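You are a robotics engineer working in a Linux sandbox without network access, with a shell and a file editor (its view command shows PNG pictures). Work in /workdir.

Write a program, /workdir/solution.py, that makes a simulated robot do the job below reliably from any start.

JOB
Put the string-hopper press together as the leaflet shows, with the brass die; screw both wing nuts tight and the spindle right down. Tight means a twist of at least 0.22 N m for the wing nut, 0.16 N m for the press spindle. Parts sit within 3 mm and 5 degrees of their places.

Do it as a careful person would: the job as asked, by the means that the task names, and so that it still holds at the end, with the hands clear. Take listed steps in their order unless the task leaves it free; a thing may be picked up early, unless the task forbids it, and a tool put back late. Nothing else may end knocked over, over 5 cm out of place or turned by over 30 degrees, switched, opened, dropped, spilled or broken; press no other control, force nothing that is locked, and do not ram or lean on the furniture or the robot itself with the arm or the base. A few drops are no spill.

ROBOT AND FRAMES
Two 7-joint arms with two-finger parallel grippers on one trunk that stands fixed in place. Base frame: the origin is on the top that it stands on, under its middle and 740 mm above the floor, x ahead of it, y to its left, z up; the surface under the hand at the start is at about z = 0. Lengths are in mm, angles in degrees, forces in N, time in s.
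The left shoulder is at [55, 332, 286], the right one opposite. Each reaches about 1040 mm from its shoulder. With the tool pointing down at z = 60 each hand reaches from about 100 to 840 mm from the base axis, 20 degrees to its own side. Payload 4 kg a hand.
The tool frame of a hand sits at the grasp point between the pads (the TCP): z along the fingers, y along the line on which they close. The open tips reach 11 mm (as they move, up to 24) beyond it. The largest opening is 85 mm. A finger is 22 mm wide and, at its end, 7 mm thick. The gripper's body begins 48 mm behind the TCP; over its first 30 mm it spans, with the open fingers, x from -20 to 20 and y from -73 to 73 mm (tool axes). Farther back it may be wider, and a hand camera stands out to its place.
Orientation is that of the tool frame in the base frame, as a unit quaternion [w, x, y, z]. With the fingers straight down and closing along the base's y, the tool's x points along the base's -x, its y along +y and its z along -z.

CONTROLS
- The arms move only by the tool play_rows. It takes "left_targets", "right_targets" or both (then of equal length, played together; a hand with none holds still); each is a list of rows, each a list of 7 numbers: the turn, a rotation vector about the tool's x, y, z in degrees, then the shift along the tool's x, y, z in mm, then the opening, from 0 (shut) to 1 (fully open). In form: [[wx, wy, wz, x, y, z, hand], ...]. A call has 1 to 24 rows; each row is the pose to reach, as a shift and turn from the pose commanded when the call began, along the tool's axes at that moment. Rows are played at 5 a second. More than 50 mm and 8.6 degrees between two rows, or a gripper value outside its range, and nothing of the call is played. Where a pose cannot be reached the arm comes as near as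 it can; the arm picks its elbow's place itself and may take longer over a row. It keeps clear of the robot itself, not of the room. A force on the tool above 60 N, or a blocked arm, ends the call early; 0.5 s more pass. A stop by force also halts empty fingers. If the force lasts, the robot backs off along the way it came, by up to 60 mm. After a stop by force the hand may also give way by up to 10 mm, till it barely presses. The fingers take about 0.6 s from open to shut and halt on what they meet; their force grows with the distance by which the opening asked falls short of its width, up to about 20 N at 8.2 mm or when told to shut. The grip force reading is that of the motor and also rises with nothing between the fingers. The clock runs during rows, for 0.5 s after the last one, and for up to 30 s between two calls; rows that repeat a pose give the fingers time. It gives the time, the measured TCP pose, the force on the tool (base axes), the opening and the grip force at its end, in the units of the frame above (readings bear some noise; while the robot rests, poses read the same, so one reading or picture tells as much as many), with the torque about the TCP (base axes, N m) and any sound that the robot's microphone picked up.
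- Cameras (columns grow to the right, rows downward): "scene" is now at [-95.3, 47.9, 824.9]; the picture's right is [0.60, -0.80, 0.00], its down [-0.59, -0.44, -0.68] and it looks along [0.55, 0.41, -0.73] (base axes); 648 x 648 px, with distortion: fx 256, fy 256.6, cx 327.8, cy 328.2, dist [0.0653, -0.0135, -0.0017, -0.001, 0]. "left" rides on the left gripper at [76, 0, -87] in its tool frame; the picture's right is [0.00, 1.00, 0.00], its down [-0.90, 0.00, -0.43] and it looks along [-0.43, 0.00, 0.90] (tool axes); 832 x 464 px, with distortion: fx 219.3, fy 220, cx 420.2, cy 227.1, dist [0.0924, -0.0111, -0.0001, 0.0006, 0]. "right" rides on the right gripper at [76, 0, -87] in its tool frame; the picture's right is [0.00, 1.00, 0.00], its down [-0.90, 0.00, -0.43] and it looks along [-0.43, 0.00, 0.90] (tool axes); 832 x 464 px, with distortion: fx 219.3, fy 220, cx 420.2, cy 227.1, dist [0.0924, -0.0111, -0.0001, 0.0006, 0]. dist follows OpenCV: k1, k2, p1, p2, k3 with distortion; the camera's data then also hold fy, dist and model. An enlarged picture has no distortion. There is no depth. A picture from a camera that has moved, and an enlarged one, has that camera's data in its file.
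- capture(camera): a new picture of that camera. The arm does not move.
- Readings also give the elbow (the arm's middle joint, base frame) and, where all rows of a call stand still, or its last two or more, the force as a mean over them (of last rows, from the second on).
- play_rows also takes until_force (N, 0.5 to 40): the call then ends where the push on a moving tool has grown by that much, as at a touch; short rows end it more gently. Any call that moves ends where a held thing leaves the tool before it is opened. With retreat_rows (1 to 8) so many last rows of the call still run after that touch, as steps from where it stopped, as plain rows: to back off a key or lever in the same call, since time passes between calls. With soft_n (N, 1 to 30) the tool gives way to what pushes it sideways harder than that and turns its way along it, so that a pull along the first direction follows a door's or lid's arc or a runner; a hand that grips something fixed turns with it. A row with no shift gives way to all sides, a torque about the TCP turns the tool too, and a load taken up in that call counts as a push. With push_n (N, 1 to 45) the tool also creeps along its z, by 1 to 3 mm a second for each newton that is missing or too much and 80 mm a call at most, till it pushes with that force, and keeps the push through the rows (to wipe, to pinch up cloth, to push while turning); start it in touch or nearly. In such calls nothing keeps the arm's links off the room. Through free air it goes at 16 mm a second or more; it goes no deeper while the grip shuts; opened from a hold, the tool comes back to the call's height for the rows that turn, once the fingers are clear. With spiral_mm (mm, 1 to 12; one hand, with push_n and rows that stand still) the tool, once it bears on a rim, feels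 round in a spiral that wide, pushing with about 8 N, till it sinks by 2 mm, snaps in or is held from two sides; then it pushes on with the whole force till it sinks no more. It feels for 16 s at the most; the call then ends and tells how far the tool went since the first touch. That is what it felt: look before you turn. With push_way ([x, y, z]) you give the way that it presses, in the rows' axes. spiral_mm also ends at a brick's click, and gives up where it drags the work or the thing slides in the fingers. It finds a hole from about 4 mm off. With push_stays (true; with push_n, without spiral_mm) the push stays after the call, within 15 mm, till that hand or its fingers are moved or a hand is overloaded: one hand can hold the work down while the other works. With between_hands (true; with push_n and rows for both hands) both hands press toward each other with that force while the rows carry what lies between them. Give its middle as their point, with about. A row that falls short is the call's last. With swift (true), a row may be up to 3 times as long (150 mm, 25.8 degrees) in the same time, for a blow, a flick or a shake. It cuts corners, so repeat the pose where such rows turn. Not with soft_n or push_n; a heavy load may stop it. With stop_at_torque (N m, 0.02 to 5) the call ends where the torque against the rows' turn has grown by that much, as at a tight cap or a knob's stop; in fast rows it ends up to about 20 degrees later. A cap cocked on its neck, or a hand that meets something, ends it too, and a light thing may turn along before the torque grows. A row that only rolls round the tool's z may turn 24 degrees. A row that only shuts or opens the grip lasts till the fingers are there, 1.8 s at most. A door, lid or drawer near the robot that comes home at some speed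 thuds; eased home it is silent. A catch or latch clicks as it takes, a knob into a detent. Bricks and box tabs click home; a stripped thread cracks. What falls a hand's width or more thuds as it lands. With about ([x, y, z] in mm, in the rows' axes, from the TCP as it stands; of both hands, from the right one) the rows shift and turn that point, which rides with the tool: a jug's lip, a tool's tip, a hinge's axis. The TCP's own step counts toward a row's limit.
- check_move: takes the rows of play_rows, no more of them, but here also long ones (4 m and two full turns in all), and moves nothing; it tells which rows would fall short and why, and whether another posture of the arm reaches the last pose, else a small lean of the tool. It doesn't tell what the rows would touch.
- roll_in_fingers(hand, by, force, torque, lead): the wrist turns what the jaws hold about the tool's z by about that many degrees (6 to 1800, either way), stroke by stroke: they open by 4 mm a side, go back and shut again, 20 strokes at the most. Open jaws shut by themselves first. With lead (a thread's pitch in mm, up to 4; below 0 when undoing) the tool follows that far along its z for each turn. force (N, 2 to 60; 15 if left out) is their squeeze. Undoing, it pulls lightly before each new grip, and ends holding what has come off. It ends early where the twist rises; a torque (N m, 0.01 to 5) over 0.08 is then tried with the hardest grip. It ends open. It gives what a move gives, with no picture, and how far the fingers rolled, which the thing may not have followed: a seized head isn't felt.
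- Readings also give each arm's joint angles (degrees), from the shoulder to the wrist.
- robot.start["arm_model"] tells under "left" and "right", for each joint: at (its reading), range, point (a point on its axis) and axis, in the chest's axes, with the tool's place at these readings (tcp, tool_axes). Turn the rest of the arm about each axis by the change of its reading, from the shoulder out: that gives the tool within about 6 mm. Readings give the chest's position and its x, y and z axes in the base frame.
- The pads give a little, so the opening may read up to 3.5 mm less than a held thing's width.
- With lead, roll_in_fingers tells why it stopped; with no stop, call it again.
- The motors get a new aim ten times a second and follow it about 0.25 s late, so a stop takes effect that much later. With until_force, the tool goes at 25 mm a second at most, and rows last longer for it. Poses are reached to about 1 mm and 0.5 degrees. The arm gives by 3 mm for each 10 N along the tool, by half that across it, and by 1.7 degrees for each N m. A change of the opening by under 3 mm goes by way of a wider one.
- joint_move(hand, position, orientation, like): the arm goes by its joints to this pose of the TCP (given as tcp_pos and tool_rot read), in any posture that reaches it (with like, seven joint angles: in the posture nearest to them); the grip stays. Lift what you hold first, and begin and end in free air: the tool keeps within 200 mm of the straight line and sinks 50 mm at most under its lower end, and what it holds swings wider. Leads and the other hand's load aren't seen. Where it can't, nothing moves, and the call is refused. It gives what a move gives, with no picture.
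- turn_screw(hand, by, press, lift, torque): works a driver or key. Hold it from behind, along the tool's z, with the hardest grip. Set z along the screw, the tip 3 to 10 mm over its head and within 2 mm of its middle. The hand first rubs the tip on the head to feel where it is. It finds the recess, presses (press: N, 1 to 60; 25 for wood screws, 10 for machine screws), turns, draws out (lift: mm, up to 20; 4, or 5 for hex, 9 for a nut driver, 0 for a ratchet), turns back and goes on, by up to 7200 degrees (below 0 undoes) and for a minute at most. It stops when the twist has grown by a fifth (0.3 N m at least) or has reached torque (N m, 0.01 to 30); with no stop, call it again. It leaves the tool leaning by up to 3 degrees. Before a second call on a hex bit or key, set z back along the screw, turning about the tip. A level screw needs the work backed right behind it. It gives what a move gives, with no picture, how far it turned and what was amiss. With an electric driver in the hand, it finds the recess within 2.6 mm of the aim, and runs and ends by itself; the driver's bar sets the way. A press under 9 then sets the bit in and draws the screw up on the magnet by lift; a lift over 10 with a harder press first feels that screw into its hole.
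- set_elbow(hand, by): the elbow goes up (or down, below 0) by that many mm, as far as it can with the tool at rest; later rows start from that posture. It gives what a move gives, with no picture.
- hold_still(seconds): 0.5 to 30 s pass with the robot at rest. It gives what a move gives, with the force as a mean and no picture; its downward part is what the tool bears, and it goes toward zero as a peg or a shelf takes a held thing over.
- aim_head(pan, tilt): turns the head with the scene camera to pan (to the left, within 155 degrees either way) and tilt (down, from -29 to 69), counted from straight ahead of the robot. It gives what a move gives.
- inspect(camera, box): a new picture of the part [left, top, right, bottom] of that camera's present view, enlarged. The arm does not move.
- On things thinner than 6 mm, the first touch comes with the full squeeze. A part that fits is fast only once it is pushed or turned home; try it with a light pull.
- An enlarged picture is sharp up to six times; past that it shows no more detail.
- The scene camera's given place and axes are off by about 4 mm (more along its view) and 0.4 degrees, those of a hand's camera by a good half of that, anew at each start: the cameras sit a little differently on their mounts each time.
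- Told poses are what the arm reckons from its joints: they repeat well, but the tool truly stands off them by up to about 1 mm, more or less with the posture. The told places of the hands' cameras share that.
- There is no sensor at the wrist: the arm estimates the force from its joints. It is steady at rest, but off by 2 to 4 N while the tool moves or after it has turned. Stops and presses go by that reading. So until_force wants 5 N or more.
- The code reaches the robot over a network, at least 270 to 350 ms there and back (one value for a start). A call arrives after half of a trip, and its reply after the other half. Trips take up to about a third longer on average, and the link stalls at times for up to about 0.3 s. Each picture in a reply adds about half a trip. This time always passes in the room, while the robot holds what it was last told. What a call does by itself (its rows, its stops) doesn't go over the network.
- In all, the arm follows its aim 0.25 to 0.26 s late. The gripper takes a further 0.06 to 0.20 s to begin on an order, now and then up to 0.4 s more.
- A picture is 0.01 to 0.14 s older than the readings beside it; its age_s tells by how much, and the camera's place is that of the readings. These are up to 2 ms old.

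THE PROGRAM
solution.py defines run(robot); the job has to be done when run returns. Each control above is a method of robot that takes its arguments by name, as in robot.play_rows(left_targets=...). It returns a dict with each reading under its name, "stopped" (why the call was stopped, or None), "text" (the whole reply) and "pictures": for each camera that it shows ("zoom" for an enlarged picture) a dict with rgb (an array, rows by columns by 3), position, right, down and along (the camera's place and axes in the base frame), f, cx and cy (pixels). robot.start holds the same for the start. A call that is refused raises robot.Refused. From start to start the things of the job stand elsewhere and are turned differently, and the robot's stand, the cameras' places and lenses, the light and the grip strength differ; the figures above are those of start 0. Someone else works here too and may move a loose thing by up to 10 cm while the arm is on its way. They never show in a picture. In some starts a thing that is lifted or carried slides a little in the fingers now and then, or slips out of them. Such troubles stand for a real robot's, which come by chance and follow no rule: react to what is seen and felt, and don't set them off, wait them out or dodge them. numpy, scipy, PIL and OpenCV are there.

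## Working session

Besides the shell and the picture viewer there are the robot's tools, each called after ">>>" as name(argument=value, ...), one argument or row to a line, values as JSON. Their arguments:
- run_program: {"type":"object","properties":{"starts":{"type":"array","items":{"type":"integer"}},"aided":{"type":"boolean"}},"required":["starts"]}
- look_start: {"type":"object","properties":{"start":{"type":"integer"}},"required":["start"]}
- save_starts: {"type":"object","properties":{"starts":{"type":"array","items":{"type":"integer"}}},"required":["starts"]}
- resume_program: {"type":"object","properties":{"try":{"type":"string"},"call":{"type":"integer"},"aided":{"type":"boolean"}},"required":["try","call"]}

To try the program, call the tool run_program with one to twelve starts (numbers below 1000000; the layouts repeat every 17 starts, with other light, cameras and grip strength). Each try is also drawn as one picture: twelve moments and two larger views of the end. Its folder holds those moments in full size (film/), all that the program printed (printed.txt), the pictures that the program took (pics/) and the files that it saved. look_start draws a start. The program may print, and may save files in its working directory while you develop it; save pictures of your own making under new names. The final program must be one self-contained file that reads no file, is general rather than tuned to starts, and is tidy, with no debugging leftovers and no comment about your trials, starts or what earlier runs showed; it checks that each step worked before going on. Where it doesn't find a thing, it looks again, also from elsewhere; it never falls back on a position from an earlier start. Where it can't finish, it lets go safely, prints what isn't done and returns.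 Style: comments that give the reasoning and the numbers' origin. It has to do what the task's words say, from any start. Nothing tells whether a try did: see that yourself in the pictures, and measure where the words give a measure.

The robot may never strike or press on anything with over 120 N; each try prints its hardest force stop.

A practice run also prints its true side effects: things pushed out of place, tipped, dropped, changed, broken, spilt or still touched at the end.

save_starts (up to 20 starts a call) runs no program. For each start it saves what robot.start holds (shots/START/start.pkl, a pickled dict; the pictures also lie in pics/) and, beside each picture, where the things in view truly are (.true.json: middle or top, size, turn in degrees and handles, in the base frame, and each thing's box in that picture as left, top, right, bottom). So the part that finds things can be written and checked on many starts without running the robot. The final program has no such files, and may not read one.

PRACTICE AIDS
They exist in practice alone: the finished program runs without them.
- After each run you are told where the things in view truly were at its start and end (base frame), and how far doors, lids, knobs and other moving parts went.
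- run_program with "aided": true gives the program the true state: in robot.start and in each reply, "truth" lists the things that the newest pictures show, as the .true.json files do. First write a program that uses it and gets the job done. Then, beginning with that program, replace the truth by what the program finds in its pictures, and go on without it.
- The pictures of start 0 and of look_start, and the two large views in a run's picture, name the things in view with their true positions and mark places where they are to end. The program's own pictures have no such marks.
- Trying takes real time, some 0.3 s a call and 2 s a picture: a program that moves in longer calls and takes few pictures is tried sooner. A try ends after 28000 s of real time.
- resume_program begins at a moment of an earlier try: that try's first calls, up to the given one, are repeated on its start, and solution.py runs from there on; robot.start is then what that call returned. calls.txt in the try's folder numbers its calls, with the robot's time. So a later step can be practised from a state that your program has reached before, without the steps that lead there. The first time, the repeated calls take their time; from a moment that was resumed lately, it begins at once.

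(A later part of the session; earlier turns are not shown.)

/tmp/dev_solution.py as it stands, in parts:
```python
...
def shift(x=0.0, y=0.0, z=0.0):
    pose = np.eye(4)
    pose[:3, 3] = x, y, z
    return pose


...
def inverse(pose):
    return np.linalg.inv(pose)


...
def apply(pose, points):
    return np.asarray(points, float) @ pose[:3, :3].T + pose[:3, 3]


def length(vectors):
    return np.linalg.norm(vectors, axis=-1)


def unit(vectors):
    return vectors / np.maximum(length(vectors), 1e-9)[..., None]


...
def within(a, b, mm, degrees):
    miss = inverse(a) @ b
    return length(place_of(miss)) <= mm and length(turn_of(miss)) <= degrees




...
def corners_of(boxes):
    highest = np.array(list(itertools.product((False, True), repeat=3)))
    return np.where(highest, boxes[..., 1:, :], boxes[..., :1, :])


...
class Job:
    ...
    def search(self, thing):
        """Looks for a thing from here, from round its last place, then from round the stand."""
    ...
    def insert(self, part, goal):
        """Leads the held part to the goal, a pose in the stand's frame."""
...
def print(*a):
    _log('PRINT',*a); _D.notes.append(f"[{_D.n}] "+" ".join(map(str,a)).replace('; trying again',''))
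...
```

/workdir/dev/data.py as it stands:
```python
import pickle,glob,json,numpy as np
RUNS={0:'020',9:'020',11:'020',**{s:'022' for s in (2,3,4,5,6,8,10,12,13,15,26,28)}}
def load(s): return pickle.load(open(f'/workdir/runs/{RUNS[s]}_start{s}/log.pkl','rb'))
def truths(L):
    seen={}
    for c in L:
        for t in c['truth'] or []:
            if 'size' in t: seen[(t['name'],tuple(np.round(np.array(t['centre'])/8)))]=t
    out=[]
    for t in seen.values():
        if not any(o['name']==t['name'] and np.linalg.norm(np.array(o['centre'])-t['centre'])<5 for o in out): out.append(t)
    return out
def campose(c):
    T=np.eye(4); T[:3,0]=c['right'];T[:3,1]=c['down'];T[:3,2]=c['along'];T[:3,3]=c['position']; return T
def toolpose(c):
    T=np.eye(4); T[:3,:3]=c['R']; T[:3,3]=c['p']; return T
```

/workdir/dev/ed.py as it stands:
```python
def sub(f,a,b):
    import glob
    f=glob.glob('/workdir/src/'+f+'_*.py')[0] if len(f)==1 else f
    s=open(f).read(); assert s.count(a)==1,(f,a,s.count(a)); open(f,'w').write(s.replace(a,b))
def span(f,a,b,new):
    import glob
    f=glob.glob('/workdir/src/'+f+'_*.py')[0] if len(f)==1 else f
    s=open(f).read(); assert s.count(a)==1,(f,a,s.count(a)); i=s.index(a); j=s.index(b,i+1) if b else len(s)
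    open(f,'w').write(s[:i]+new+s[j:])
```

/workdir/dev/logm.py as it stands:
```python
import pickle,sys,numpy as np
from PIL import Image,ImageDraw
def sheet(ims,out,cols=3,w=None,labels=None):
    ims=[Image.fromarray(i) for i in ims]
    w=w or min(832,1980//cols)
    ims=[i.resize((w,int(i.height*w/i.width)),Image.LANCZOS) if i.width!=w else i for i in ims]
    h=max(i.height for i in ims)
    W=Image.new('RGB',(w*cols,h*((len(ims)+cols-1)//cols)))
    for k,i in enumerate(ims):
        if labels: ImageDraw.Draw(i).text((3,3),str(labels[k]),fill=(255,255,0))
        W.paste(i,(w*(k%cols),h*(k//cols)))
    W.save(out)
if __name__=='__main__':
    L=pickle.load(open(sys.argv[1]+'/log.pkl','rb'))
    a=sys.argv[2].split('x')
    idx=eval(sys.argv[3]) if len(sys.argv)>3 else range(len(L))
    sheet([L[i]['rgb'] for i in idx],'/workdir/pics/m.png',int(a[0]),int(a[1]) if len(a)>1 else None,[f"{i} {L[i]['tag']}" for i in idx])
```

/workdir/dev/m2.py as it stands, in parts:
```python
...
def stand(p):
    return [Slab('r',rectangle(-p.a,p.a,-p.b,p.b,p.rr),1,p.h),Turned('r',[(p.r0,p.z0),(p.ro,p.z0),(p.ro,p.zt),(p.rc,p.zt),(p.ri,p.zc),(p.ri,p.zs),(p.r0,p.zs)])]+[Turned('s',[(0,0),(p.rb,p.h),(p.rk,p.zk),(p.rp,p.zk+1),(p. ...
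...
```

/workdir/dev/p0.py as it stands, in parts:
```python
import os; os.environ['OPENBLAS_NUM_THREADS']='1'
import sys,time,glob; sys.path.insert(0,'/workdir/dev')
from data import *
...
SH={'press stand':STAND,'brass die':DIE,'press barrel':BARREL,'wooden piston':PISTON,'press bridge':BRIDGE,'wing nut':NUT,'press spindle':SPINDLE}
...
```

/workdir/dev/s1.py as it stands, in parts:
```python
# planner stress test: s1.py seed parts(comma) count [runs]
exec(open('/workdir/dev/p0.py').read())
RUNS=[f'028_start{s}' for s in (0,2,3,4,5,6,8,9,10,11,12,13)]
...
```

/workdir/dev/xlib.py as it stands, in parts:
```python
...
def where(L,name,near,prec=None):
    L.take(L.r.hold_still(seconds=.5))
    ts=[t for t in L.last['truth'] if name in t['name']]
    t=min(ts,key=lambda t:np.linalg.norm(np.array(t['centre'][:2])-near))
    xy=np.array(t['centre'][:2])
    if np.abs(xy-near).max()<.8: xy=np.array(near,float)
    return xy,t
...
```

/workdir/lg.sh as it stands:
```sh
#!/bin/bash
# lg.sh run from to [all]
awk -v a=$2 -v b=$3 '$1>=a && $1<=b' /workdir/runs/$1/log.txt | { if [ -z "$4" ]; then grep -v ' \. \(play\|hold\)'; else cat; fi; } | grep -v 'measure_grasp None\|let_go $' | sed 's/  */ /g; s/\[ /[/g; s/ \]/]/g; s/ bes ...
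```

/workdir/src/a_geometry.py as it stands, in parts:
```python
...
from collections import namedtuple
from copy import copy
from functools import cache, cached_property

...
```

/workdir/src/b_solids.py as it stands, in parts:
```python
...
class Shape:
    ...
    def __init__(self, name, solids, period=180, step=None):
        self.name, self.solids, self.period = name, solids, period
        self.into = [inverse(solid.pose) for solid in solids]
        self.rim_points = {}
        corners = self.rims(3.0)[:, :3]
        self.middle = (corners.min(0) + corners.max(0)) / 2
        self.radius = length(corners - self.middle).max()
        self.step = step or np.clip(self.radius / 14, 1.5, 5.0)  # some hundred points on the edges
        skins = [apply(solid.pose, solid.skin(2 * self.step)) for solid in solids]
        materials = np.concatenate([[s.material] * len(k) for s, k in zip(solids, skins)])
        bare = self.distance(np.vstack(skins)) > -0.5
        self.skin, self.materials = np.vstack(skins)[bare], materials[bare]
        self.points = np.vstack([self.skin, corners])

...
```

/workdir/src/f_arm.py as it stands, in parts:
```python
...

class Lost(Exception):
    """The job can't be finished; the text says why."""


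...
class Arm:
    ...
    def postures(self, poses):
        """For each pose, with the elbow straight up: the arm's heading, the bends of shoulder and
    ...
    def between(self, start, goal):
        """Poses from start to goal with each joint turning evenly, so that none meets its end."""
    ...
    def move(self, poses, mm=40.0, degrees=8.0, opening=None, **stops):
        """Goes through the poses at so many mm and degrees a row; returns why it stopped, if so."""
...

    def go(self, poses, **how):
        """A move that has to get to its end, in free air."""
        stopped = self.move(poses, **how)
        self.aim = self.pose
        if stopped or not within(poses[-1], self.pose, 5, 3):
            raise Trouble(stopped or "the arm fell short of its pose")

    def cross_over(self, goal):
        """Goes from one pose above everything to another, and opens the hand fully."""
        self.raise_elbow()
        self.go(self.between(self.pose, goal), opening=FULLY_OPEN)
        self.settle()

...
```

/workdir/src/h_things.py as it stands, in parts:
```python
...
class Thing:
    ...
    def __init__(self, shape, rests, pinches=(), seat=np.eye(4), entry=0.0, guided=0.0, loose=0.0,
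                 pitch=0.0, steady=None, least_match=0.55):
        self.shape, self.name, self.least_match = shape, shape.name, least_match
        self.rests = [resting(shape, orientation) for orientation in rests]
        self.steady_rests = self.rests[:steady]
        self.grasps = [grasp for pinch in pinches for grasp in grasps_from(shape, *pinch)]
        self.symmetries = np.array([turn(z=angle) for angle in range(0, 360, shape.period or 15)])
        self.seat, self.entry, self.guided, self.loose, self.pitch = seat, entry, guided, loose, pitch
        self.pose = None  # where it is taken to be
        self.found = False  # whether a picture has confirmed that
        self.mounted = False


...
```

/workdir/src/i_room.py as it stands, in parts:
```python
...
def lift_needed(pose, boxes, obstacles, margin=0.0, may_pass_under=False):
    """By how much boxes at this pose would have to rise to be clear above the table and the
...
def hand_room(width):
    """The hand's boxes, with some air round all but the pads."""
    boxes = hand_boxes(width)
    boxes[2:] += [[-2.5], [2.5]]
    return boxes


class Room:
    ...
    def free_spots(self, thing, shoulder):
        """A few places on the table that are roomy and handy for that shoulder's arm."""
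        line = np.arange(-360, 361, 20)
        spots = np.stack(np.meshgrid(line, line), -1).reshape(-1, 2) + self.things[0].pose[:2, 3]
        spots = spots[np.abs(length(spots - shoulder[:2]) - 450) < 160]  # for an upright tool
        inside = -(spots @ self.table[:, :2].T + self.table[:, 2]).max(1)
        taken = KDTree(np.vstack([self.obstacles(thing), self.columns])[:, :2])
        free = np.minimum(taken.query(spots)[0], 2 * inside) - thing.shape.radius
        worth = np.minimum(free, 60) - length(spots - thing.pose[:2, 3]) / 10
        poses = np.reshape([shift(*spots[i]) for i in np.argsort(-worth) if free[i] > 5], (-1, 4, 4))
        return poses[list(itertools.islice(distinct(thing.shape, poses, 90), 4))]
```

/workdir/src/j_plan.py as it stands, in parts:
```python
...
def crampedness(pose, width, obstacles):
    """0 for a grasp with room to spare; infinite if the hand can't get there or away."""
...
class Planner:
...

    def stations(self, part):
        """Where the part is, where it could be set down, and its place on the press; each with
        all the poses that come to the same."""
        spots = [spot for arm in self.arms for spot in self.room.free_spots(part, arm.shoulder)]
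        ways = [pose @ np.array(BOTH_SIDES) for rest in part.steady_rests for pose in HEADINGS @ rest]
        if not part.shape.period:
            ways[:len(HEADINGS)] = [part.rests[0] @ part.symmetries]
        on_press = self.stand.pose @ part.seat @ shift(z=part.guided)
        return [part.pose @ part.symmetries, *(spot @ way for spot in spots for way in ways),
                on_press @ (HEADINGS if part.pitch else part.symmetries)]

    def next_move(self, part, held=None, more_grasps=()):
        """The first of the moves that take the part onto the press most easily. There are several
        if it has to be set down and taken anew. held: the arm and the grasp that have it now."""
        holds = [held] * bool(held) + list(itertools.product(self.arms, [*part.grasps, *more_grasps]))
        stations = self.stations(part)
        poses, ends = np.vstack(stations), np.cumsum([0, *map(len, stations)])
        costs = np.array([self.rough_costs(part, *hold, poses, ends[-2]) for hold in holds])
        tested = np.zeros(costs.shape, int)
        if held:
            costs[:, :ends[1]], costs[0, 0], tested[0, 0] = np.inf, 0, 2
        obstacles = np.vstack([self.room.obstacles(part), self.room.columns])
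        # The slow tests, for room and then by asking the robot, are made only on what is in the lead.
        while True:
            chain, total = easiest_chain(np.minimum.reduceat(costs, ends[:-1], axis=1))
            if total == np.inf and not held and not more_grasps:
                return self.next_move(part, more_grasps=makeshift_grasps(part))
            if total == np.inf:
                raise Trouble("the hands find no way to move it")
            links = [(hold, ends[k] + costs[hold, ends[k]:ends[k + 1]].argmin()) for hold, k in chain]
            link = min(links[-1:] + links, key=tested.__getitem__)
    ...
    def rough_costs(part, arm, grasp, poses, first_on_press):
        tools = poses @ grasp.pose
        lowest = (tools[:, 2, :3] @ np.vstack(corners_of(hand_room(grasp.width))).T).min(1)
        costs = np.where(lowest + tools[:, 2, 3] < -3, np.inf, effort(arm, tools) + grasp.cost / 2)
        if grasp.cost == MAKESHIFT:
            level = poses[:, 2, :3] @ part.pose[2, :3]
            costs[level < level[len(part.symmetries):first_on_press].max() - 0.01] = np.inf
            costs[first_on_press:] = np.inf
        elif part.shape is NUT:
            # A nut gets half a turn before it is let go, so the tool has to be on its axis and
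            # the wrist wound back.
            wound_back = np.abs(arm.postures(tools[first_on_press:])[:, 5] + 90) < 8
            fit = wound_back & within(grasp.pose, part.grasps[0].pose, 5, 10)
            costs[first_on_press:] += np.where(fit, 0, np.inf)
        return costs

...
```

```bash
cd /workdir; grep -n PRINT runs/028_start4/log.txt | cut -c1-200 | head -20; grep -n PRINT runs/028_start12/log.txt | cut -c1-200 | head -8
```

```text
66:  75  114.2   PRINT brass die: stopped in row 20 (right hand): the held thing left the tool; the commanded pose is now the measured one; trying again
155: 150  231.1   PRINT piston: stopped in row 12 (left hand): the held thing left the tool; the commanded pose is now the measured one; trying again
180: 180  256.2   PRINT piston: the arm finds no way there; trying again
190: 190  263.4   PRINT piston: the arm finds no way there; trying again
200: 200  270.4   PRINT piston: the arm finds no way there; trying again
228: 232  305.3   PRINT piston: the arm finds no way there; trying again
238: 242  312.3   PRINT piston: the arm finds no way there; trying again
475: 442  753.6   PRINT wing nut: it does not get tight; trying again
658: 587 1100.8   PRINT wing nut: it does not get tight; trying again
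746: 658 1237.2   PRINT spindle: it does not stand on its thread; trying again
862: 749 1479.4   PRINT spindle: it does not get tight; trying again
884: 767 1510.1   PRINT spindle: stopped in row 9 (left hand): the arm was blocked; the commanded pose is now the measured one; trying again
893: 772 1515.2   PRINT spindle: stopped in row 5 (left hand): the arm was blocked; the commanded pose is now the measured one; trying again
904: 778 1517.8   PRINT spindle: the arm finds no way there; trying again
911: 783 1521.8   PRINT spindle: the arm finds no way there; trying again
918: 788 1526.0   PRINT spindle: the arm finds no way there; trying again
925: 793 1529.7   PRINT spindle: the arm finds no way there; trying again
932: 798 1533.0   PRINT spindle: the arm finds no way there; trying again
939: 803 1536.6   PRINT spindle: the arm finds no way there; trying again
946: 808 1540.2   PRINT spindle: the arm finds no way there; trying again
60:  70  108.9   PRINT brass die: the fingers did not close on it; trying again
496: 437  854.7   PRINT spindle: the arm fell short of its pose; trying again
556: 505  932.5   PRINT spindle: the arm finds no way there; trying again
616: 573 1019.9   PRINT spindle: the arm finds no way there; trying again
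676: 641 1113.5   PRINT spindle: the arm finds no way there; trying again
736: 709 1207.4   PRINT spindle: the arm finds no way there; trying again
796: 777 1299.1   PRINT spindle: the arm finds no way there; trying again
856: 845 1384.3   PRINT spindle: the arm finds no way there; trying again
```

```bash
cd /workdir; ./lg.sh 028_start4 745 779 1 | cut -c1-260 | head -60; echo; ./lg.sh 028_start4 150 182 | head -30
```

```text
 745 1464.4 . play [236. -216.2 246.] F [2.3 -0.7 2.1] T [0.13 0.52 0.02] w 53.6 q [49 50 -58 60 40 88 68]
 746 1469.4 . play [235.7 -215. 246.1] F [-4. 1.8 -2.2] T [-0.51 -0.61 0.09] w 53.6 q [63 40 -20 61 13 80 -96]
 747 1470.8 . play [236. -215.9 245.8] F [-3.1 -0.1 -3.1] T [-0.74 -0.43 -0.09] w 18.0 q [63 41 -20 61 13 80 -96]
 748 1478.0 . play [236. -215.9 245.1] F [5.8 -3.3 4.9] T [0.88 0.92 0.1] w 18.0 q [49 50 -58 60 40 88 60] stopped in row 23 (left hand): the torque grew by the amount asked; the commanded pose is now the measured one
 748 1478.0 stroke -> (np.float64(178.0651361688215),) 173 True
 749 1479.4 . play [236.1 -215.9 245.1] F [5.9 -3.4 4.8] T [0.85 0.94 0.1] w 53.6 q [49 50 -58 60 40 88 60]
 749 1479.4 PRINT spindle: it does not get tight; trying again
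 749 1479.4 recover 
 750 1480.7 . hold [236. -215.9 245.1] F [5.8 -3.7 4.8] T [0.89 0.95 0.09] w 53.6 q [49 50 -58 60 40 88 60]
 751 1482.2 . play [235.7 -216.2 275.4] F [5.5 -3.8 3.2] T [0.93 0.81 0.19] w 53.6 q [50 48 -58 56 39 92 62]
 751 1482.2 search spindle
 752 1483.5 . hold [235.6 -216.1 274.9] F [5.4 -4.4 3.4] T [1.02 0.8 0.15] w 53.6 q [50 48 -58 56 39 92 62]
 753 1483.5 recognise -> spindle True [237.3 -212.7 140.9] h-157.3 l1.8 m0.65 s0.97 p106 n61 | true [236. -216. 191.] y-157.0 t0 err [2.2 2.2 -5.1]
 755 1483.5 next_move -> left w18 c0.0 [239.2 -215.1 241.] h-157.3 l178.2 => [236. -216. 277.7] h-60.2 l180.0 True
 755 1483.5 pick spindle w18 [239.2 -215.1 241.] h-157.3 l178.2
 757 1490.5 . play [241.8 -217.5 341.3] F [6.3 -3.3 4.4] T [0.69 0.82 0.1] w 53.6 q [55 48 -56 39 39 106 69]
 758 1491.9 . hold [241.6 -217.6 340.8] F [6.5 -3.3 5.1] T [0.73 0.83 0.2] w 53.6 q [56 48 -56 39 39 106 69]
 759 1491.9 recognise -> spindle True [237.8 -213.5 141.5] h-157.4 l1.6 m0.69 s0.97 p126 n61 | true [236. -216. 191.] y-157.0 t0 err [1.2 1.4 -4.5]
 760 1497.4 . play [235.3 -216.8 287.] F [5.4 -4. 4.3] T [0.98 0.76 0.25] w 31.7 q [52 49 -57 53 40 96 64]
 761 1498.8 . hold [235.3 -216.8 287.2] F [5.8 -4. 4.4] T [0.96 0.86 0.25] w 31.7 q [52 49 -57 53 40 96 64]
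 762 1498.8 recognise -> spindle True [238.9 -211.6 141.3] h-157.4 l2.8 m0.70 s0.98 p125 n61 | true [236. -216. 191.] y-157.0 t0 err [1.9 2.4 -4.7]
 763 1505.4 . play [237. -216. 240.8] F [-1.1 -0.4 1.2] T [0.06 -0.23 0.09] w 31.7 q [51 51 -56 58 41 91 61]
 764 1506.6 . play [236.9 -216.1 241.1] F [-0.9 -0.5 1.4] T [-0.03 -0.21 0.03] w 18.0 q [51 51 -56 58 41 91 61]
 764 1506.6 put spindle checkpoint 764
 764 1506.6 put spindle
 765 1506.6 next_move -> left w18 c0.0 [236.9 -216.1 241.1] h-157.5 l177.3 => [236.3 -216. 277.4] h-120.3 l179.7 True
 765 1506.6 insert spindle
 767 1510.1 . play [238.6 -216.6 244.7] F [1.2 5.1 -6.7] T [-0.44 -0.44 -0.18] w 17.6 q [54 54 -52 47 36 99 39] stops so far: 1 stopped in row 9 (left hand): the arm was blocked; the commanded pose is now the measured one
 767 1510.1 PRINT spindle: stopped in row 9 (left hand): the arm was blocked; the commanded pose is now the measured one; trying again
 767 1510.1 recover 
 768 1511.4 . hold [238.6 -216.6 244.7] F [0.8 4.5 -7.1] T [-0.43 -0.38 -0.1] w 17.6 q [54 54 -52 47 36 99 39] stops so far: 1
 769 1512.6 . play [237.7 -216.7 244.9] F [0.4 0.6 -23.4] T [-0.37 -0.42 -0.17] w 17.6 q [55 55 -52 46 36 100 40] stops so far: 1
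 769 1512.6 put spindle checkpoint 769
 769 1512.6 put spindle
 770 1512.6 next_move -> left w18 c0.0 [236.9 -216.1 241.1] h-157.5 l177.3 => [236.3 -216. 277.4] h-120.3 l179.7 True
 770 1512.6 insert spindle
 772 1515.2 . play [240.6 -218.6 245.8] F [1.6 4.9 -6.2] T [-0.81 -0.57 -0.26] w 17.6 q [60 60 -48 31 34 112 45] stops so far: 2 stopped in row 5 (left hand): the arm was blocked; the commanded pose is now the measured one
 772 1515.2 PRINT spindle: stopped in row 5 (left hand): the arm was blocked; the commanded pose is now the measured one; trying again
 772 1515.2 recover 
 773 1516.5 . hold [240.6 -218.6 245.8] F [2.5 5.4 -6.1] T [-0.84 -0.52 -0.24] w 17.6 q [60 60 -48 31 34 112 45] stops so far: 2
 774 1517.8 . play [238.9 -219. 246.4] F [1.6 1.7 -18.3] T [-0.71 -0.45 -0.24] w 17.6 q [61 61 -48 29 34 113 45] stops so far: 2
 774 1517.8 put spindle checkpoint 774
 774 1517.8 put spindle
 775 1517.8 next_move -> left w18 c0.0 [236.9 -216.1 241.1] h-157.5 l177.3 => [236.3 -216. 277.4] h-120.3 l179.7 True
 775 1517.8 insert spindle
 776 1517.8 refused left hand would fall short: row 1 (row 1: joint 6 at its end (1 is at the shoulder); short by 35.0 mm and 2.0 degrees; another posture of the arm reaches the last pose)
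 777 1517.8 refused left hand would fall short: row 1 (row 1: joint 6 at its end (1 is at the shoulder); short by 35.0 mm and 2.0 degrees; another posture of the arm reaches the last pose)
 778 1517.8 refused left hand would fall short: row 1, 2, 3 (row 1: joint 6 at its end (1 is at the shoulder); short by 120.0 mm and 0.0 degrees; another posture of the arm reaches the last pose)
 778 1517.8 PRINT spindle: the arm finds no way there; trying again
 778 1517.8 recover 
 779 1520.6 . hold [238.9 -219. 246.4] F [1.8 1.5 -18.] T [-0.67 -0.43 -0.26] w 17.6 q [61 61 -48 29 34 113 45] stops so far: 2

 150 231.1 PRINT piston: stopped in row 12 (left hand): the held thing left the tool; the commanded pose is now the measured one; trying again
 150 231.1 recover 
 153 235.1 search piston
 155 236.4 recognise -> piston False [215.2 -413.4 20.2] h-105.4 l100.0 m0.55 s0.84 p108 n11 | true [223. -378. 18.] y-75.0 t100 err [-0.1 -0.8 -4.1]
 157 236.4 recognise -> piston True [215.2 -413.4 20.6] h-105.2 l100.1 m0.59 s0.83 p122 n11 | true [223. -378. 18.] y-75.0 t100 err [-0.5 -0.8 -4.8]
 163 236.4 next_move -> left w44 c0.0 [216.7 -406.9 35.4] h-102.1 l169.9 => [375. -183.8 39.] h-90.0 l170.0 False
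 163 236.4 pick piston w44 [216.7 -406.9 35.4] h-102.1 l169.9
 167 246.5 recognise -> piston True [215.1 -411.7 20.1] h-105.3 l100.8 m0.61 s0.91 p151 n12 | true [223. -378. 18.] y-75.0 t100 err [-0.3 0.9 -4.7]
 170 250.5 recognise -> piston True [215.2 -412. 21.3] h-105.5 l100.7 m0.60 s1.00 p159 n11 | true [223. -378. 18.] y-75.0 t100 err [-0.1 0.5 -3.3]
 172 256.2 put piston checkpoint 172
 172 256.2 put piston
 177 256.2 next_move -> left w44 c0.0 [217. -405.1 36.3] h-102.5 l169.4 => [375. -183.5 39.2] h-90.0 l170.0 False
 178 256.2 refused left hand would fall short: row 2 (row 2: joint 4 at its end (1 is at the shoulder); short by 22.0 mm and 0.0 degrees; another posture of the arm reaches the last pose)
 179 256.2 refused left hand would fall short: row 2 (row 2: joint 4 at its end (1 is at the shoulder); short by 36.0 mm and 1.0 degrees; another posture of the arm reaches the last pose)
 180 256.2 refused left hand would fall short: row 1, 2, 3, 4, 5 (row 1: joint 4 at its end (1 is at the shoulder); short by 121.0 mm and 0.0 degrees; another posture of the arm reaches the last pose)
 180 256.2 PRINT piston: the arm finds no way there; trying again
 180 256.2 recover 
 182 263.4 put piston checkpoint 182
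 182 263.4 put piston
```

```bash
cd /workdir; ./lg.sh 028_start12 425 445 1 | cut -c1-260 | head -40; ./lg.sh 028_start12 495 506 | head; echo; ./lg.sh 028_start0 185 222 | head -40
```

```text
 425 827.8 measure_stand -> [401.7 511.1 -0.5] h132.5 l0.4 m0.71 s0.25 p363 n2 | true [402. 511. 97.] y-47.0 t0 err [0. 0.6 -0.5]
 426 830.7 . play [391.1 500.6 225.5] F [-1.2 -2.6 -1.3] T [0.07 0.28 0.09] w 13.7 q [79 63 -2 61 111 39 55]
 427 832.1 . play [391. 500.6 225.6] F [-1. -2.6 -1.2] T [0.02 0.23 0.07] w 13.7 q [79 63 -2 61 111 39 55]
 428 834.3 . play [390.3 500.3 209.3] F [0.9 1.3 -1.4] T [0.02 -0.05 -0.09] w 13.7 q [79 64 -1 61 113 39 52]
 429 835.6 . play [389.9 500.6 209.7] F [0.2 1.5 -0.4] T [-0.04 0.04 -0.21] w 27.4 q [79 64 -1 61 113 39 52]
 430 838.2 . play [358.2 470.2 221.5] F [0.6 0.1 -1.] T [0.1 -0.06 0.03] w 27.4 q [67 64 -33 70 129 59 59]
 430 838.2 search spindle
 431 839.5 . hold [358.2 470.6 220.7] F [0.4 0. -0.9] T [0.1 -0.1 0.1] w 27.4 q [67 64 -33 70 129 59 59]
 432 839.5 recognise -> spindle True [403.5 511.6 153.6] h132.1 l0.2 m0.58 s0.64 p91 n25 | true [403. 511. 199.] y133.0 t0 err [0.4 0.7 -0.4]
 432 839.5 screw_down spindle checkpoint 432
 432 839.5 screw_down spindle
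 432 839.5 change_to left
 434 845.5 . play [451.4 252.4 222.6] F [0.9 1.5 1.3] T [-0.05 0.06 -0.12] w 27.4 q [57 62 -51 56 90 93 3]
 435 849.4 . play [267.3 223. 362.] F [1.4 3.3 0.] T [-0.39 -0.14 -0.02] w 27.4 q [55 53 -74 32 56 113 -18]
 436 851.3 . play [265.6 220.8 403.] F [2. 3.1 0.2] T [-0.36 0.09 0.08] w 85.3 q [65 49 -34 16 28 118 -5] right hand out of reach, approached as far as the arm can: row 2 (row 2: joint 6 at its end (1 is at the shoul
 437 854.7 . play [321.1 -71.4 348.4] F [1.1 4.4 1.7] T [-0.53 -0.01 -0.02] w 85.3 q [18 10 -32 90 5 82 -17]
 437 854.7 PRINT spindle: the arm fell short of its pose; trying again
 437 854.7 recover 
 438 856.0 . hold [321.3 -70.9 348.2] F [1.8 4.3 1.4] T [-0.55 0.08 -0.04] w 85.3 q [18 10 -32 90 6 82 -17]
 439 857.5 . play [321.4 -71. 378.5] F [0.5 4.2 1.2] T [-0.49 -0.09 0.05] w 85.3 q [18 9 -32 85 5 87 -16]
 439 857.5 search spindle
 440 858.8 . hold [321.4 -71.1 378.4] F [0.4 4.2 1.7] T [-0.5 -0.09 0.08] w 85.3 q [18 9 -32 85 5 87 -16]
 441 858.8 recognise -> spindle False [403.5 511.6 153.6] h132.1 l0.2 m0.00 s0.00 p0 n25 | true [403. 511. 199.] y133.0 t0 err [0.4 0.7 -0.4]
 443 858.8 recognise -> spindle False [175. 276.1 -0.9] h135.7 l1.6 m0.19 s1.00 p-22 n20 | true [403. 511. 199.] y133.0 t0 err [-228.2 -233.6 -154.9]
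 444 858.8 recognise -> spindle False [258.7 26.6 -1.9] h37.7 l27.1 m0.36 s1.00 p42 n20 | true [403. 511. 199.] y133.0 t0 err [-129.9 -499. -160.9]
 445 858.8 recognise -> spindle False [350.1 323. 4.] h-46.6 l53.4 m0.32 s0.85 p25 n20 | true [403. 511. 199.] y133.0 t0 err [-80.6 -211.3 -168.2]
 496 932.5 recognise -> spindle False [403.5 511.6 153.6] h132.1 l0.2 m0.00 s0.00 p0 n25 | true [403. 511. 199.] y133.0 t0 err [0.4 0.7 -0.4]
 498 932.5 recognise -> spindle False [339.6 317.5 0.6] h45.1 l3.0 m0.33 s1.00 p23 n20 | true [403. 511. 199.] y133.0 t0 err [-61.3 -194.6 -153.5]
 499 932.5 recognise -> spindle False [93.7 284.6 11.2] h131.6 l68.5 m0.26 s1.00 p5 n20 | true [403. 511. 199.] y133.0 t0 err [-275.2 -202.1 -171.3]
 500 932.5 recognise -> spindle False [299.6 317.4 -0.6] h135.0 l5.1 m0.31 s1.00 p17 n20 | true [403. 511. 199.] y133.0 t0 err [-107.3 -194.7 -154.8]
 501 932.5 recognise -> spindle False [87.8 279.8 12.] h131.8 l81.1 m0.28 s1.00 p12 n20 | true [403. 511. 199.] y133.0 t0 err [-280.8 -203. -180.1]
 502 932.5 recognise -> spindle False [349.2 310.6 1.8] h45.2 l5.4 m0.32 s1.00 p20 n20 | true [403. 511. 199.] y133.0 t0 err [-57. -197.6 -152.4]
 503 932.5 refused right hand would fall short: row 7, 8 (row 7: the arm would meet the other arm; short by 31.0 mm and 3.0 degrees; no clear posture reaches the last pose from here; it does with the tool turned by [3.0, 30.0, 0.0
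 504 932.5 refused right hand would fall short: row 7, 8 (row 7: the arm would meet the other arm; short by 31.0 mm and 3.0 degrees; no clear posture reaches the last pose from here; it does with the tool turned by [3.0, 30.0, 0.0
 505 932.5 refused right hand would fall short: row 7, 8 (row 7: the arm would meet the other arm; short by 31.0 mm and 3.0 degrees; no clear posture reaches the last pose from here; it does with the tool turned by [3.0, 30.0, 0.0
 505 932.5 PRINT spindle: the arm finds no way there; trying again

 186 272.8 recognise -> piston True [365. 554.3 70.7] h59.8 l0.3 m0.71 s0.68 p176 n20 | true [365. 554. 105.] y-31.0 t0 err [-0.2 0.3 1.7]
 188 272.8 next_move -> left w24 c0.0 [364.5 554.3 153.5] h-0.2 l179.7 => [364.7 555.2 150.4] h59.4 l180.0 True
 188 272.8 pick piston w24 [364.5 554.3 153.5] h-0.2 l179.7
 192 278.7 recognise -> piston True [364.5 553.7 71.7] h59.4 l0.1 m0.67 s0.72 p180 n20 | true [365. 554. 105.] y-31.0 t0 err [-0.5 -0.2 2.7]
 195 283.3 recognise -> piston True [365.2 554.1 71.] h59.4 l0.3 m0.69 s0.69 p167 n20 | true [365. 554. 105.] y-31.0 t0 err [-0. 0.1 2.]
 197 289.2 put piston checkpoint 197
 197 289.2 put piston
 198 289.2 next_move -> left w24 c0.0 [364.6 554.3 153.9] h-0.9 l179.5 => [364.6 555.2 150.4] h14.1 l179.7 True
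 198 289.2 insert piston
 200 292.2 PRINT piston: stopped in row 7 (left hand): the held thing left the tool; the commanded pose is now the measured one; trying again
 200 292.2 recover 
 203 296.3 search piston
 205 297.7 recognise -> piston True [364.7 554.4 71.5] h59.4 l0.0 m0.65 s0.73 p172 n22 | true [365. 554. 105.] y-31.0 t0 err [-0.1 0.4 2.8]
 207 297.7 next_move -> left w24 c0.0 [364.7 554.4 154.4] h74.4 l180.0 => [364.7 555.2 150.4] h59.4 l180.0 True
 207 297.7 pick piston w24 [364.7 554.4 154.4] h74.4 l180.0
 211 305.1 recognise -> piston True [364.6 555.3 72.] h59.4 l0.3 m0.69 s0.74 p193 n20 | true [365. 554. 105.] y-31.0 t0 err [-0.4 1.1 3.]
 214 309.8 recognise -> piston True [364.8 555.5 70.8] h59.4 l0.6 m0.70 s0.70 p177 n20 | true [365. 554. 105.] y-31.0 t0 err [-0.3 1.1 1.8]
 216 315.6 put piston checkpoint 216
 216 315.6 put piston
 217 315.6 next_move -> left w24 c0.0 [364.3 554.6 153.4] h74.2 l179.6 => [364.6 555.5 150.1] h14.2 l179.8 True
 217 315.6 insert piston
 219 319.0 PRINT piston: stopped in row 8 (left hand): the held thing left the tool; the commanded pose is now the measured one; trying again
 219 319.0 recover 
 222 323.0 search piston
```

```bash
cd /workdir; cat > /tmp/e1.py <<'EOF'
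import sys; sys.path.insert(0,'/workdir/dev')
from ed import *
sub('a','from copy import copy\n','from contextlib import suppress\nfrom copy import copy\n')
sub('b','''        self.middle = (corners.min(0) + corners.max(0)) / 2
''','''        self.box = np.array([[corners.min(0), corners.max(0)]])
        self.middle = self.box.mean((0, 1))
''')
sub('f','''class Lost(Exception):''','''class NoWay(Trouble):
    """The arm has not moved, since it would not get there."""


class Lost(Exception):''')
sub('f','''    def go(self, poses, **how):
        """A move that has to get to its end, in free air."""
        stopped = self.move(poses, **how)
        self.aim = self.pose
        if stopped or not within(poses[-1], self.pose, 5, 3):''','''    def go(self, poses, leeway=4, **how):
        """A move in free air that has to get to its end, within so many mm and degrees."""
        stopped = self.move(poses, **how)
        self.aim = self.pose
        if stopped or not within(poses[-1], self.pose, leeway, leeway):''')
sub('f','''        self.go(self.between(self.pose, goal), opening=FULLY_OPEN)''','''        self.go(self.between(self.pose, goal), leeway=60, opening=FULLY_OPEN)''')
sub('h','''        self.mounted = False
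''','''        self.turned = 0.0  # how far it has been screwed on
        self.mounted = False
''')
sub('i','''        free = np.minimum(taken.query(spots)[0], 2 * inside) - thing.shape.radius
''','''        free = np.minimum(taken.query(spots)[0], 2 * inside) - min(thing.shape.radius, 45)
''')
span('j','    def stations(self, part):','    def next_move','''    def obstacles(self, part):
        return np.vstack([self.room.obstacles(part), self.room.columns])

    def opening(self, part, pose, width):
        """How wide the fingers may be as they come to a grasp or leave it."""
        tight = crampedness(pose, width, self.obstacles(part)) >= CLOSE_SHAVE
        return width + (FINGER_PLAY / 2 if tight else FINGER_PLAY)

    def stations(self, part, obstacles):
        """Where the part is, where it could be set down, and its place on the press; each with
        all the poses that come to the same."""
        spots = [spot for arm in self.arms for spot in self.room.free_spots(part, arm.shoulder)]
        ways = [pose @ np.array(BOTH_SIDES) for rest in part.steady_rests for pose in HEADINGS @ rest]
        if not part.shape.period:
            ways[:len(HEADINGS)] = [part.rests[0] @ part.symmetries]
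        on_table = [spot @ way for spot in spots for way in ways
                    if not lift_needed(shift(z=4) @ spot @ way[0], part.shape.box, obstacles, 5)]
        on_press = [self.stand.pose @ part.seat @ shift(z=height) @ (HEADINGS if part.pitch else part.symmetries)
                    for height in sorted({part.loose, part.guided})]
        return [part.pose @ part.symmetries, *on_table, np.vstack(on_press)]

''')
sub('j','''        stations = self.stations(part)
''','''        obstacles = self.obstacles(part)
        stations = self.stations(part, obstacles)
''')
sub('j','''        obstacles = np.vstack([self.room.obstacles(part), self.room.columns])
        # The slow''','''        # The slow''')
span('j','        if grasp.cost == MAKESHIFT:',None,'''        on_press = slice(first_on_press, None)
        if grasp.cost == MAKESHIFT:  # it is set down as nearly as can be the way that it lay
            level = poses[:, 2, :3] @ part.pose[2, :3]
            costs[level < level[len(part.symmetries):first_on_press].max(initial=0) - 0.01] = np.inf
            costs[on_press] = np.inf
        elif part.shape is NUT:
            # A nut gets half a turn before it is let go, so the tool has to be on its axis and
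            # the wrist wound back.
            wound_back = np.abs(arm.postures(tools[on_press])[:, 5] + 90) < 8
            fit = wound_back & within(grasp.pose, part.grasps[0].pose, 5, 10)
            costs[on_press] += np.where(fit, 0, np.inf)
        else:
            # A part that is let go early has to slide in by itself; a finger under it would tip it.
            early = poses[on_press, 2, 3] > poses[first_on_press, 2, 3] + 1
            costs[on_press] += np.where(early, 1.5 if abs(grasp.pose[2, 1]) < 0.5 else np.inf, 0)
        return costs

    def ways(self, arm, goal, held, grasp):
        """Lists of poses that lead up, across and down to the goal, the lowest and straightest
        first. What is held is carried low, in case it slips."""
        obstacles, bodies = self.room.obstacles(held), [(np.eye(4), hand_room(arm.width))]
        if held:
            bodies.append((inverse(grasp.pose), held.shape.box))

        def lift(pose, margin, floor=0):
            return max(max(lift_needed(pose @ frame, boxes, obstacles, margin),
                           floor - apply(pose @ frame, corners_of(boxes))[..., 2].min())
                       for frame, boxes in bodies)

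        # Lower than the press's ring, the hand may have to back out from under something first.
        backs = [shift(z=4) @ arm.pose @ shift(z=-back) for back in np.linspace(0, HOVER, 6)]
        start = next((pose for pose in backs if arm.pose[2, 3] < 90 and lift(pose, -2) <= 0), arm.pose)
        straight = arm.between(start, goal)
        detours = [shift(*150 * way[:3, 0]) @ straight[len(straight) // 2] for way in HEADINGS[::4]]
        for floor, via in itertools.product((35 if held else 100, 160, 280), (None, *detours)):
            poses = np.vstack([straight] if via is None else [arm.between(start, via), arm.between(via, goal)])
            out = poses[:, :2, 3] - arm.shoulder[:2]
            # This far from its column, the hand may turn freely even with the bridge in it.
            poses[:, :2, 3] += unit(out) * np.maximum(180 - length(out), 0)[:, None]
            poses[:, 2, 3] = min(start[2, 3], goal[2, 3])
            lifts = np.array([lift(pose, 18, floor) for pose in poses])
            rising, falling = np.maximum.accumulate(lifts), np.maximum.accumulate(lifts[::-1])[::-1]
            # Each height is reached a step early and kept a step longer, so that no corner is cut.
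            poses[:, 2, 3] += np.minimum([*rising[1:], rising[-1]], [falling[0], *falling[:-1]])
            yield [start, *poses, goal]


''')
EOF
python3 /tmp/e1.py
grep -h "recognise -> spindle" runs/02[4-8]_*/log.txt | sed 's/  */ /g; s/\[ /[/g' > /tmp/sp.txt; wc -l /tmp/sp.txt
python3 - <<'EOF'
import re,numpy as np
T=[];F=[]
for l in open('/tmp/sp.txt'):
    m=re.search(r'\[([^\]]*)\] h\S+ l(\S+) m(\S+) s(\S+) p(\S+) n\d+ \| true .* t(\d+) err \[([^\]]*)\]',l)
    if not m: continue
    p=np.array(m[1].split(),float); e=np.linalg.norm(np.array(m[7].split(),float))
    if p[2]>100: continue
    (T if e<10 else F).append((float(m[3]),float(m[4]),float(m[5]),float(m[2]),int(m[6]),round(e),tuple(p.round())))
print('true',len(T)); [print(t) for t in sorted(T)[:16]]
print('leaning true'); [print(t) for t in sorted(T) if t[4]<88]
print('false',len(F)); [print(t) for t in sorted({f for f in F if f[1]>0.6})[::-1][:22]]
EOF
```

```text
889 /tmp/sp.txt
true 58
(0.3, 0.66, 16.0, 68.8, 96, 5, (np.float64(435.0), np.float64(822.0), np.float64(2.0)))
(0.41, 0.65, 48.0, 89.5, 96, 6, (np.float64(558.0), np.float64(726.0), np.float64(13.0)))
(0.45, 0.88, 83.0, 96.3, 96, 1, (np.float64(286.0), np.float64(283.0), np.float64(17.0)))
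(0.45, 1.0, 100.0, 95.4, 96, 2, (np.float64(284.0), np.float64(318.0), np.float64(15.0)))
(0.47, 0.64, 64.0, 98.3, 96, 0, (np.float64(254.0), np.float64(213.0), np.float64(20.0)))
(0.48, 0.63, 71.0, 96.5, 96, 1, (np.float64(-45.0), np.float64(-639.0), np.float64(18.0)))
(0.48, 0.65, 70.0, 95.7, 96, 1, (np.float64(346.0), np.float64(284.0), np.float64(17.0)))
(0.48, 1.0, 107.0, 49.7, 45, 4, (np.float64(218.0), np.float64(434.0), np.float64(8.0)))
(0.49, 0.63, 72.0, 95.5, 96, 1, (np.float64(307.0), np.float64(230.0), np.float64(17.0)))
(0.49, 0.64, 72.0, 95.7, 96, 2, (np.float64(285.0), np.float64(283.0), np.float64(16.0)))
(0.51, 0.63, 76.0, 95.5, 96, 1, (np.float64(152.0), np.float64(554.0), np.float64(17.0)))
(0.51, 0.64, 75.0, 96.0, 96, 1, (np.float64(254.0), np.float64(214.0), np.float64(17.0)))
(0.51, 0.65, 79.0, 96.6, 96, 1, (np.float64(398.0), np.float64(845.0), np.float64(18.0)))
(0.51, 1.0, 122.0, 94.9, 96, 4, (np.float64(151.0), np.float64(553.0), np.float64(13.0)))
(0.51, 1.0, 125.0, 96.0, 96, 2, (np.float64(429.0), np.float64(356.0), np.float64(19.0)))
(0.51, 1.0, 125.0, 96.1, 96, 3, (np.float64(170.0), np.float64(366.0), np.float64(15.0)))
leaning true
(0.48, 1.0, 107.0, 49.7, 45, 4, (np.float64(218.0), np.float64(434.0), np.float64(8.0)))
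(0.56, 1.0, 142.0, 45.4, 45, 2, (np.float64(222.0), np.float64(432.0), np.float64(3.0)))
(0.6, 0.66, 113.0, 44.9, 45, 1, (np.float64(221.0), np.float64(430.0), np.float64(3.0)))
false 668
(0.49, 0.7, 55.0, 0.1, 0, 159, (np.float64(362.0), np.float64(428.0), np.float64(14.0)))
(0.43, 1.0, 57.0, 47.2, 45, 106, (np.float64(120.0), np.float64(378.0), np.float64(9.0)))
(0.43, 1.0, 55.0, 47.3, 96, 243, (np.float64(110.0), np.float64(378.0), np.float64(4.0)))
(0.42, 1.0, 55.0, 53.4, 96, 284, (np.float64(99.0), np.float64(374.0), np.float64(8.0)))
(0.4, 1.0, 45.0, 52.7, 45, 125, (np.float64(100.0), np.float64(361.0), np.float64(-2.0)))
(0.39, 1.0, 44.0, 39.3, 15, 354, (np.float64(137.0), np.float64(325.0), np.float64(7.0)))
(0.39, 1.0, 42.0, 18.2, 15, 361, (np.float64(57.0), np.float64(564.0), np.float64(1.0)))
(0.39, 0.63, 41.0, 97.5, 96, 204, (np.float64(198.0), np.float64(470.0), np.float64(17.0)))
(0.39, 0.63, 28.0, 2.1, 15, 182, (np.float64(353.0), np.float64(627.0), np.float64(14.0)))
(0.38, 1.0, 42.0, 47.8, 96, 215, (np.float64(103.0), np.float64(383.0), np.float64(6.0)))
(0.38, 1.0, 42.0, 47.7, 96, 279, (np.float64(109.0), np.float64(383.0), np.float64(8.0)))
(0.38, 0.94, 38.0, 1.6, 0, 267, (np.float64(309.0), np.float64(350.0), np.float64(0.0)))
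(0.37, 1.0, 43.0, 3.5, 15, 363, (np.float64(60.0), np.float64(572.0), np.float64(0.0)))
(0.37, 1.0, 40.0, 27.8, 96, 121, (np.float64(286.0), np.float64(374.0), np.float64(-0.0)))
(0.37, 1.0, 38.0, 49.4, 96, 215, (np.float64(100.0), np.float64(380.0), np.float64(6.0)))
(0.37, 1.0, 37.0, 53.3, 96, 212, (np.float64(144.0), np.float64(340.0), np.float64(13.0)))
(0.37, 1.0, 37.0, 48.2, 96, 241, (np.float64(143.0), np.float64(344.0), np.float64(5.0)))
(0.37, 1.0, 37.0, 4.3, 0, 256, (np.float64(344.0), np.float64(314.0), np.float64(3.0)))
(0.36, 1.0, 42.0, 27.1, 0, 540, (np.float64(259.0), np.float64(27.0), np.float64(-2.0)))
(0.36, 1.0, 38.0, 27.7, 0, 540, (np.float64(257.0), np.float64(26.0), np.float64(-0.0)))
(0.36, 1.0, 36.0, 41.1, 15, 366, (np.float64(131.0), np.float64(317.0), np.float64(-1.0)))
(0.36, 1.0, 35.0, 34.9, 96, 310, (np.float64(81.0), np.float64(380.0), np.float64(4.0)))
```

```bash
cd /workdir; grep -H "recognise -> spindle" runs/02[4-8]_*/log.txt | sed 's/  */ /g' | grep -E "m0.(4[0239]|39) s(1.00|0.70|0.63) p(55|57|45|44|42|41)" | cut -c1-120; cat dev/ov.py
```

```text
runs/027_start19/log.txt: 615 1119.3 recognise -> spindle True [362.5 427.6 13.5] h52.7 l0.1 best [362.5 427.6 13.5] h52
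runs/028_start11/log.txt: 25 22.6 recognise -> spindle False [119.9 378.3 8.9] h137.5 l47.2 m0.43 s1.00 p57 n20 | true [
runs/028_start11/log.txt: 26 22.6 recognise -> spindle False [100.4 360.6 -1.8] h136.1 l52.7 m0.40 s1.00 p45 n20 | true 
runs/028_start13/log.txt: 25 22.7 recognise -> spindle False [ 99.3 374.3 7.9] h134.4 l53.4 m0.42 s1.00 p55 n20 | true [
runs/028_start3/log.txt: 24 23.7 recognise -> spindle True [109.7 377.5 3.7] h140.2 l47.3 best [109.7 377.5 3.7] h140.2 
runs/028_start3/log.txt: 586 1196.1 recognise -> spindle False [198.2 469.5 16.8] h42.5 l97.5 m0.39 s0.63 p41 n20 | true
runs/028_start6/log.txt: 614 1220.1 recognise -> spindle False [136.9 325.4 6.8] h137.5 l39.3 m0.39 s1.00 p44 n20 | true
runs/028_start6/log.txt: 671 1318.7 recognise -> spindle False [ 57.4 564.1 0.8] h57.0 l18.2 m0.39 s1.00 p42 n20 | true 
runs/028_start6/log.txt: 729 1429.7 recognise -> spindle False [389. 561.4 163.7] h121.5 l14.3 m0.39 s1.00 p41 n63 | tru
# ov.py cols width run:n,n,n run:n ...   (overlays; suffix r for raw)
import sys,pickle,cv2,numpy as np; sys.path.insert(0,'/workdir/dev')
from logm import sheet
ims=[];lab=[]
for a in sys.argv[3:]:
    run,ns=a.split(':'); ns=ns.split(','); f=open(f'/workdir/runs/{run}/log.pkl','rb')
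    while True:
        try: x=pickle.load(f)
        except Exception: break
        if x[0]=='overlay' and str(x[1]) in ns: ims.append(cv2.imdecode(x[3],1)[...,::-1].copy()); lab.append(f'{run} {x[1]} {x[2]}')
        if x[0]=='view' and str(x[1])+'r' in ns: ims.append(cv2.imdecode(x[2]['jpg'],1)[...,::-1].copy()); lab.append(f'{run} {x[1]}')
sheet(ims,'/workdir/pics/m.png',int(sys.argv[1]),int(sys.argv[2]),lab)
```

```bash
cd /workdir; python3 dev/ov.py 3 420 028_start3:24 028_start11:25 027_start19:615 028_start6:614,671 028_start3:586
```

```text
(no output)
```

View /workdir/pics/m.png

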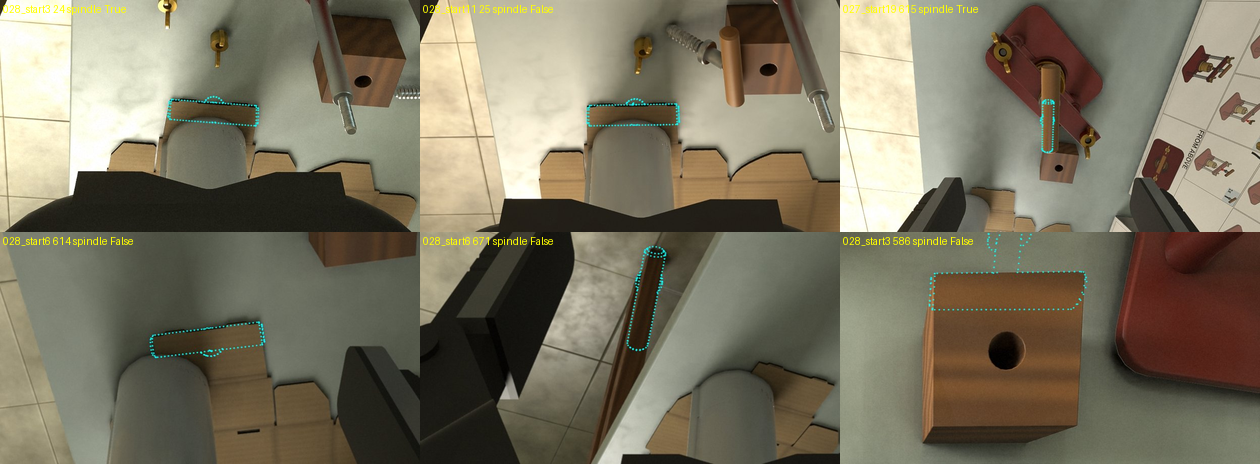

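```bash
cd /workdir; grep -H "recognise -> .* True" runs/02[4-8]_*/log.txt | sed 's/  */ /g; s/\[ /[/g' > /tmp/sp.txt; python3 - <<'EOF'
import re,numpy as np,collections
exec(open('/workdir/dev/p0.py').read())
print({s.name:round(s.radius) for s in SH.values()})
D=collections.defaultdict(list)
for l in open('/tmp/sp.txt'):
    m=re.search(r'runs/(\S+)/log.txt: ?(\d+) .*-> (.*) True .* l(\S+) m(\S+) s(\S+) p(\S+) n\d+ \| true .* t(\d+) err \[([^\]]*)\]',l)
    if not m: continue
    D[m[3]].append((int(m[7]),float(m[5]),float(m[6]),round(float(np.linalg.norm(np.array(m[9].split(),float)))),m[1][2:].replace('_start','/')+':'+m[2]))
for k,v in D.items(): print(k,len(v),sorted(v)[:7]); print('   wrong:',[x for x in v if x[3]>8][:8])
EOF
```

```text
{'stand': 148, 'brass die': 30, 'barrel': 38, 'piston': 41, 'bridge': 87, 'wing nut': 22, 'spindle': 62}
stand 17 [(463, 0.6, 0.54, 2, '7/19:547'), (473, 0.64, 0.48, 2, '7/19:564'), (585, 0.53, 0.81, 1, '8/6:14'), (606, 0.53, 0.88, 2, '8/4:15'), (611, 0.54, 0.91, 2, '8/0:14'), (619, 0.48, 1.0, 1, '8/10:37'), (629, 0.53, 0.85, 2, '8/8:14')]
   wrong: []
brass die 66 [(187, 0.77, 1.0, 826, '8/11:15'), (211, 0.74, 0.81, 0, '8/9:91'), (236, 0.7, 0.83, 1, '8/0:84'), (242, 0.62, 1.0, 275, '6/4:16'), (263, 0.75, 1.0, 1, '8/9:74'), (273, 0.72, 1.0, 2, '8/9:71'), (278, 0.7, 0.97, 3, '8/9:39')]
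   wrong: [(242, 0.62, 1.0, 275, '6/4:16'), (187, 0.77, 1.0, 826, '8/11:15')]
barrel 56 [(197, 0.58, 1.0, 222, '6/3:17'), (197, 0.77, 0.85, 0, '8/9:115'), (227, 0.75, 1.0, 0, '8/9:100'), (244, 0.76, 1.0, 0, '8/9:97'), (249, 0.71, 0.92, 1, '8/10:130'), (261, 0.77, 0.86, 1, '8/4:136'), (262, 0.73, 0.92, 1, '8/0:134')]
   wrong: [(197, 0.58, 1.0, 222, '6/3:17')]
piston 161 [(122, 0.59, 0.83, 5, '8/4:157'), (136, 0.73, 0.53, 1, '8/9:142'), (151, 0.61, 0.91, 5, '8/4:167'), (151, 0.64, 0.68, 3, '8/10:478'), (154, 0.64, 0.7, 3, '8/10:291'), (155, 0.67, 0.67, 3, '8/10:365'), (157, 0.66, 0.68, 3, '8/10:487')]
   wrong: []
bridge 48 [(215, 0.58, 0.95, 1, '8/6:164'), (223, 0.59, 0.97, 1, '8/13:168'), (226, 0.59, 0.98, 1, '8/4:330'), (239, 0.61, 0.98, 1, '8/3:145'), (242, 0.66, 0.95, 1, '8/11:214'), (251, 0.67, 0.94, 0, '8/5:152'), (267, 0.66, 0.97, 2, '8/12:171')]
   wrong: []
wing nut 236 [(73, 0.61, 1.0, 3, '8/0:23'), (75, 0.63, 1.0, 2, '8/2:177'), (77, 0.59, 1.0, 3, '8/10:23'), (82, 0.66, 1.0, 2, '8/11:22'), (82, 0.67, 0.97, 2, '8/6:466'), (82, 0.7, 0.92, 0, '8/4:623'), (84, 0.68, 0.97, 1, '8/4:446')]
   wrong: []
spindle 105 [(19, 0.42, 0.43, 24, '7/19:609'), (20, 0.45, 0.3, 164, '7/19:631'), (53, 0.43, 1.0, 17, '8/6:719'), (55, 0.43, 1.0, 243, '8/3:24'), (55, 0.49, 0.7, 159, '7/19:615'), (57, 0.46, 1.0, 11, '8/6:780'), (59, 0.45, 1.0, 15, '8/6:777')]
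   wrong: [(19, 0.42, 0.43, 24, '7/19:609'), (55, 0.49, 0.7, 159, '7/19:615'), (20, 0.45, 0.3, 164, '7/19:631'), (55, 0.43, 1.0, 243, '8/3:24'), (65, 0.61, 0.63, 25, '8/6:569'), (61, 0.46, 1.0, 20, '8/6:590'), (66, 0.62, 0.63, 22, '8/6:677'), (63, 0.47, 1.0, 17, '8/6:698')]
```

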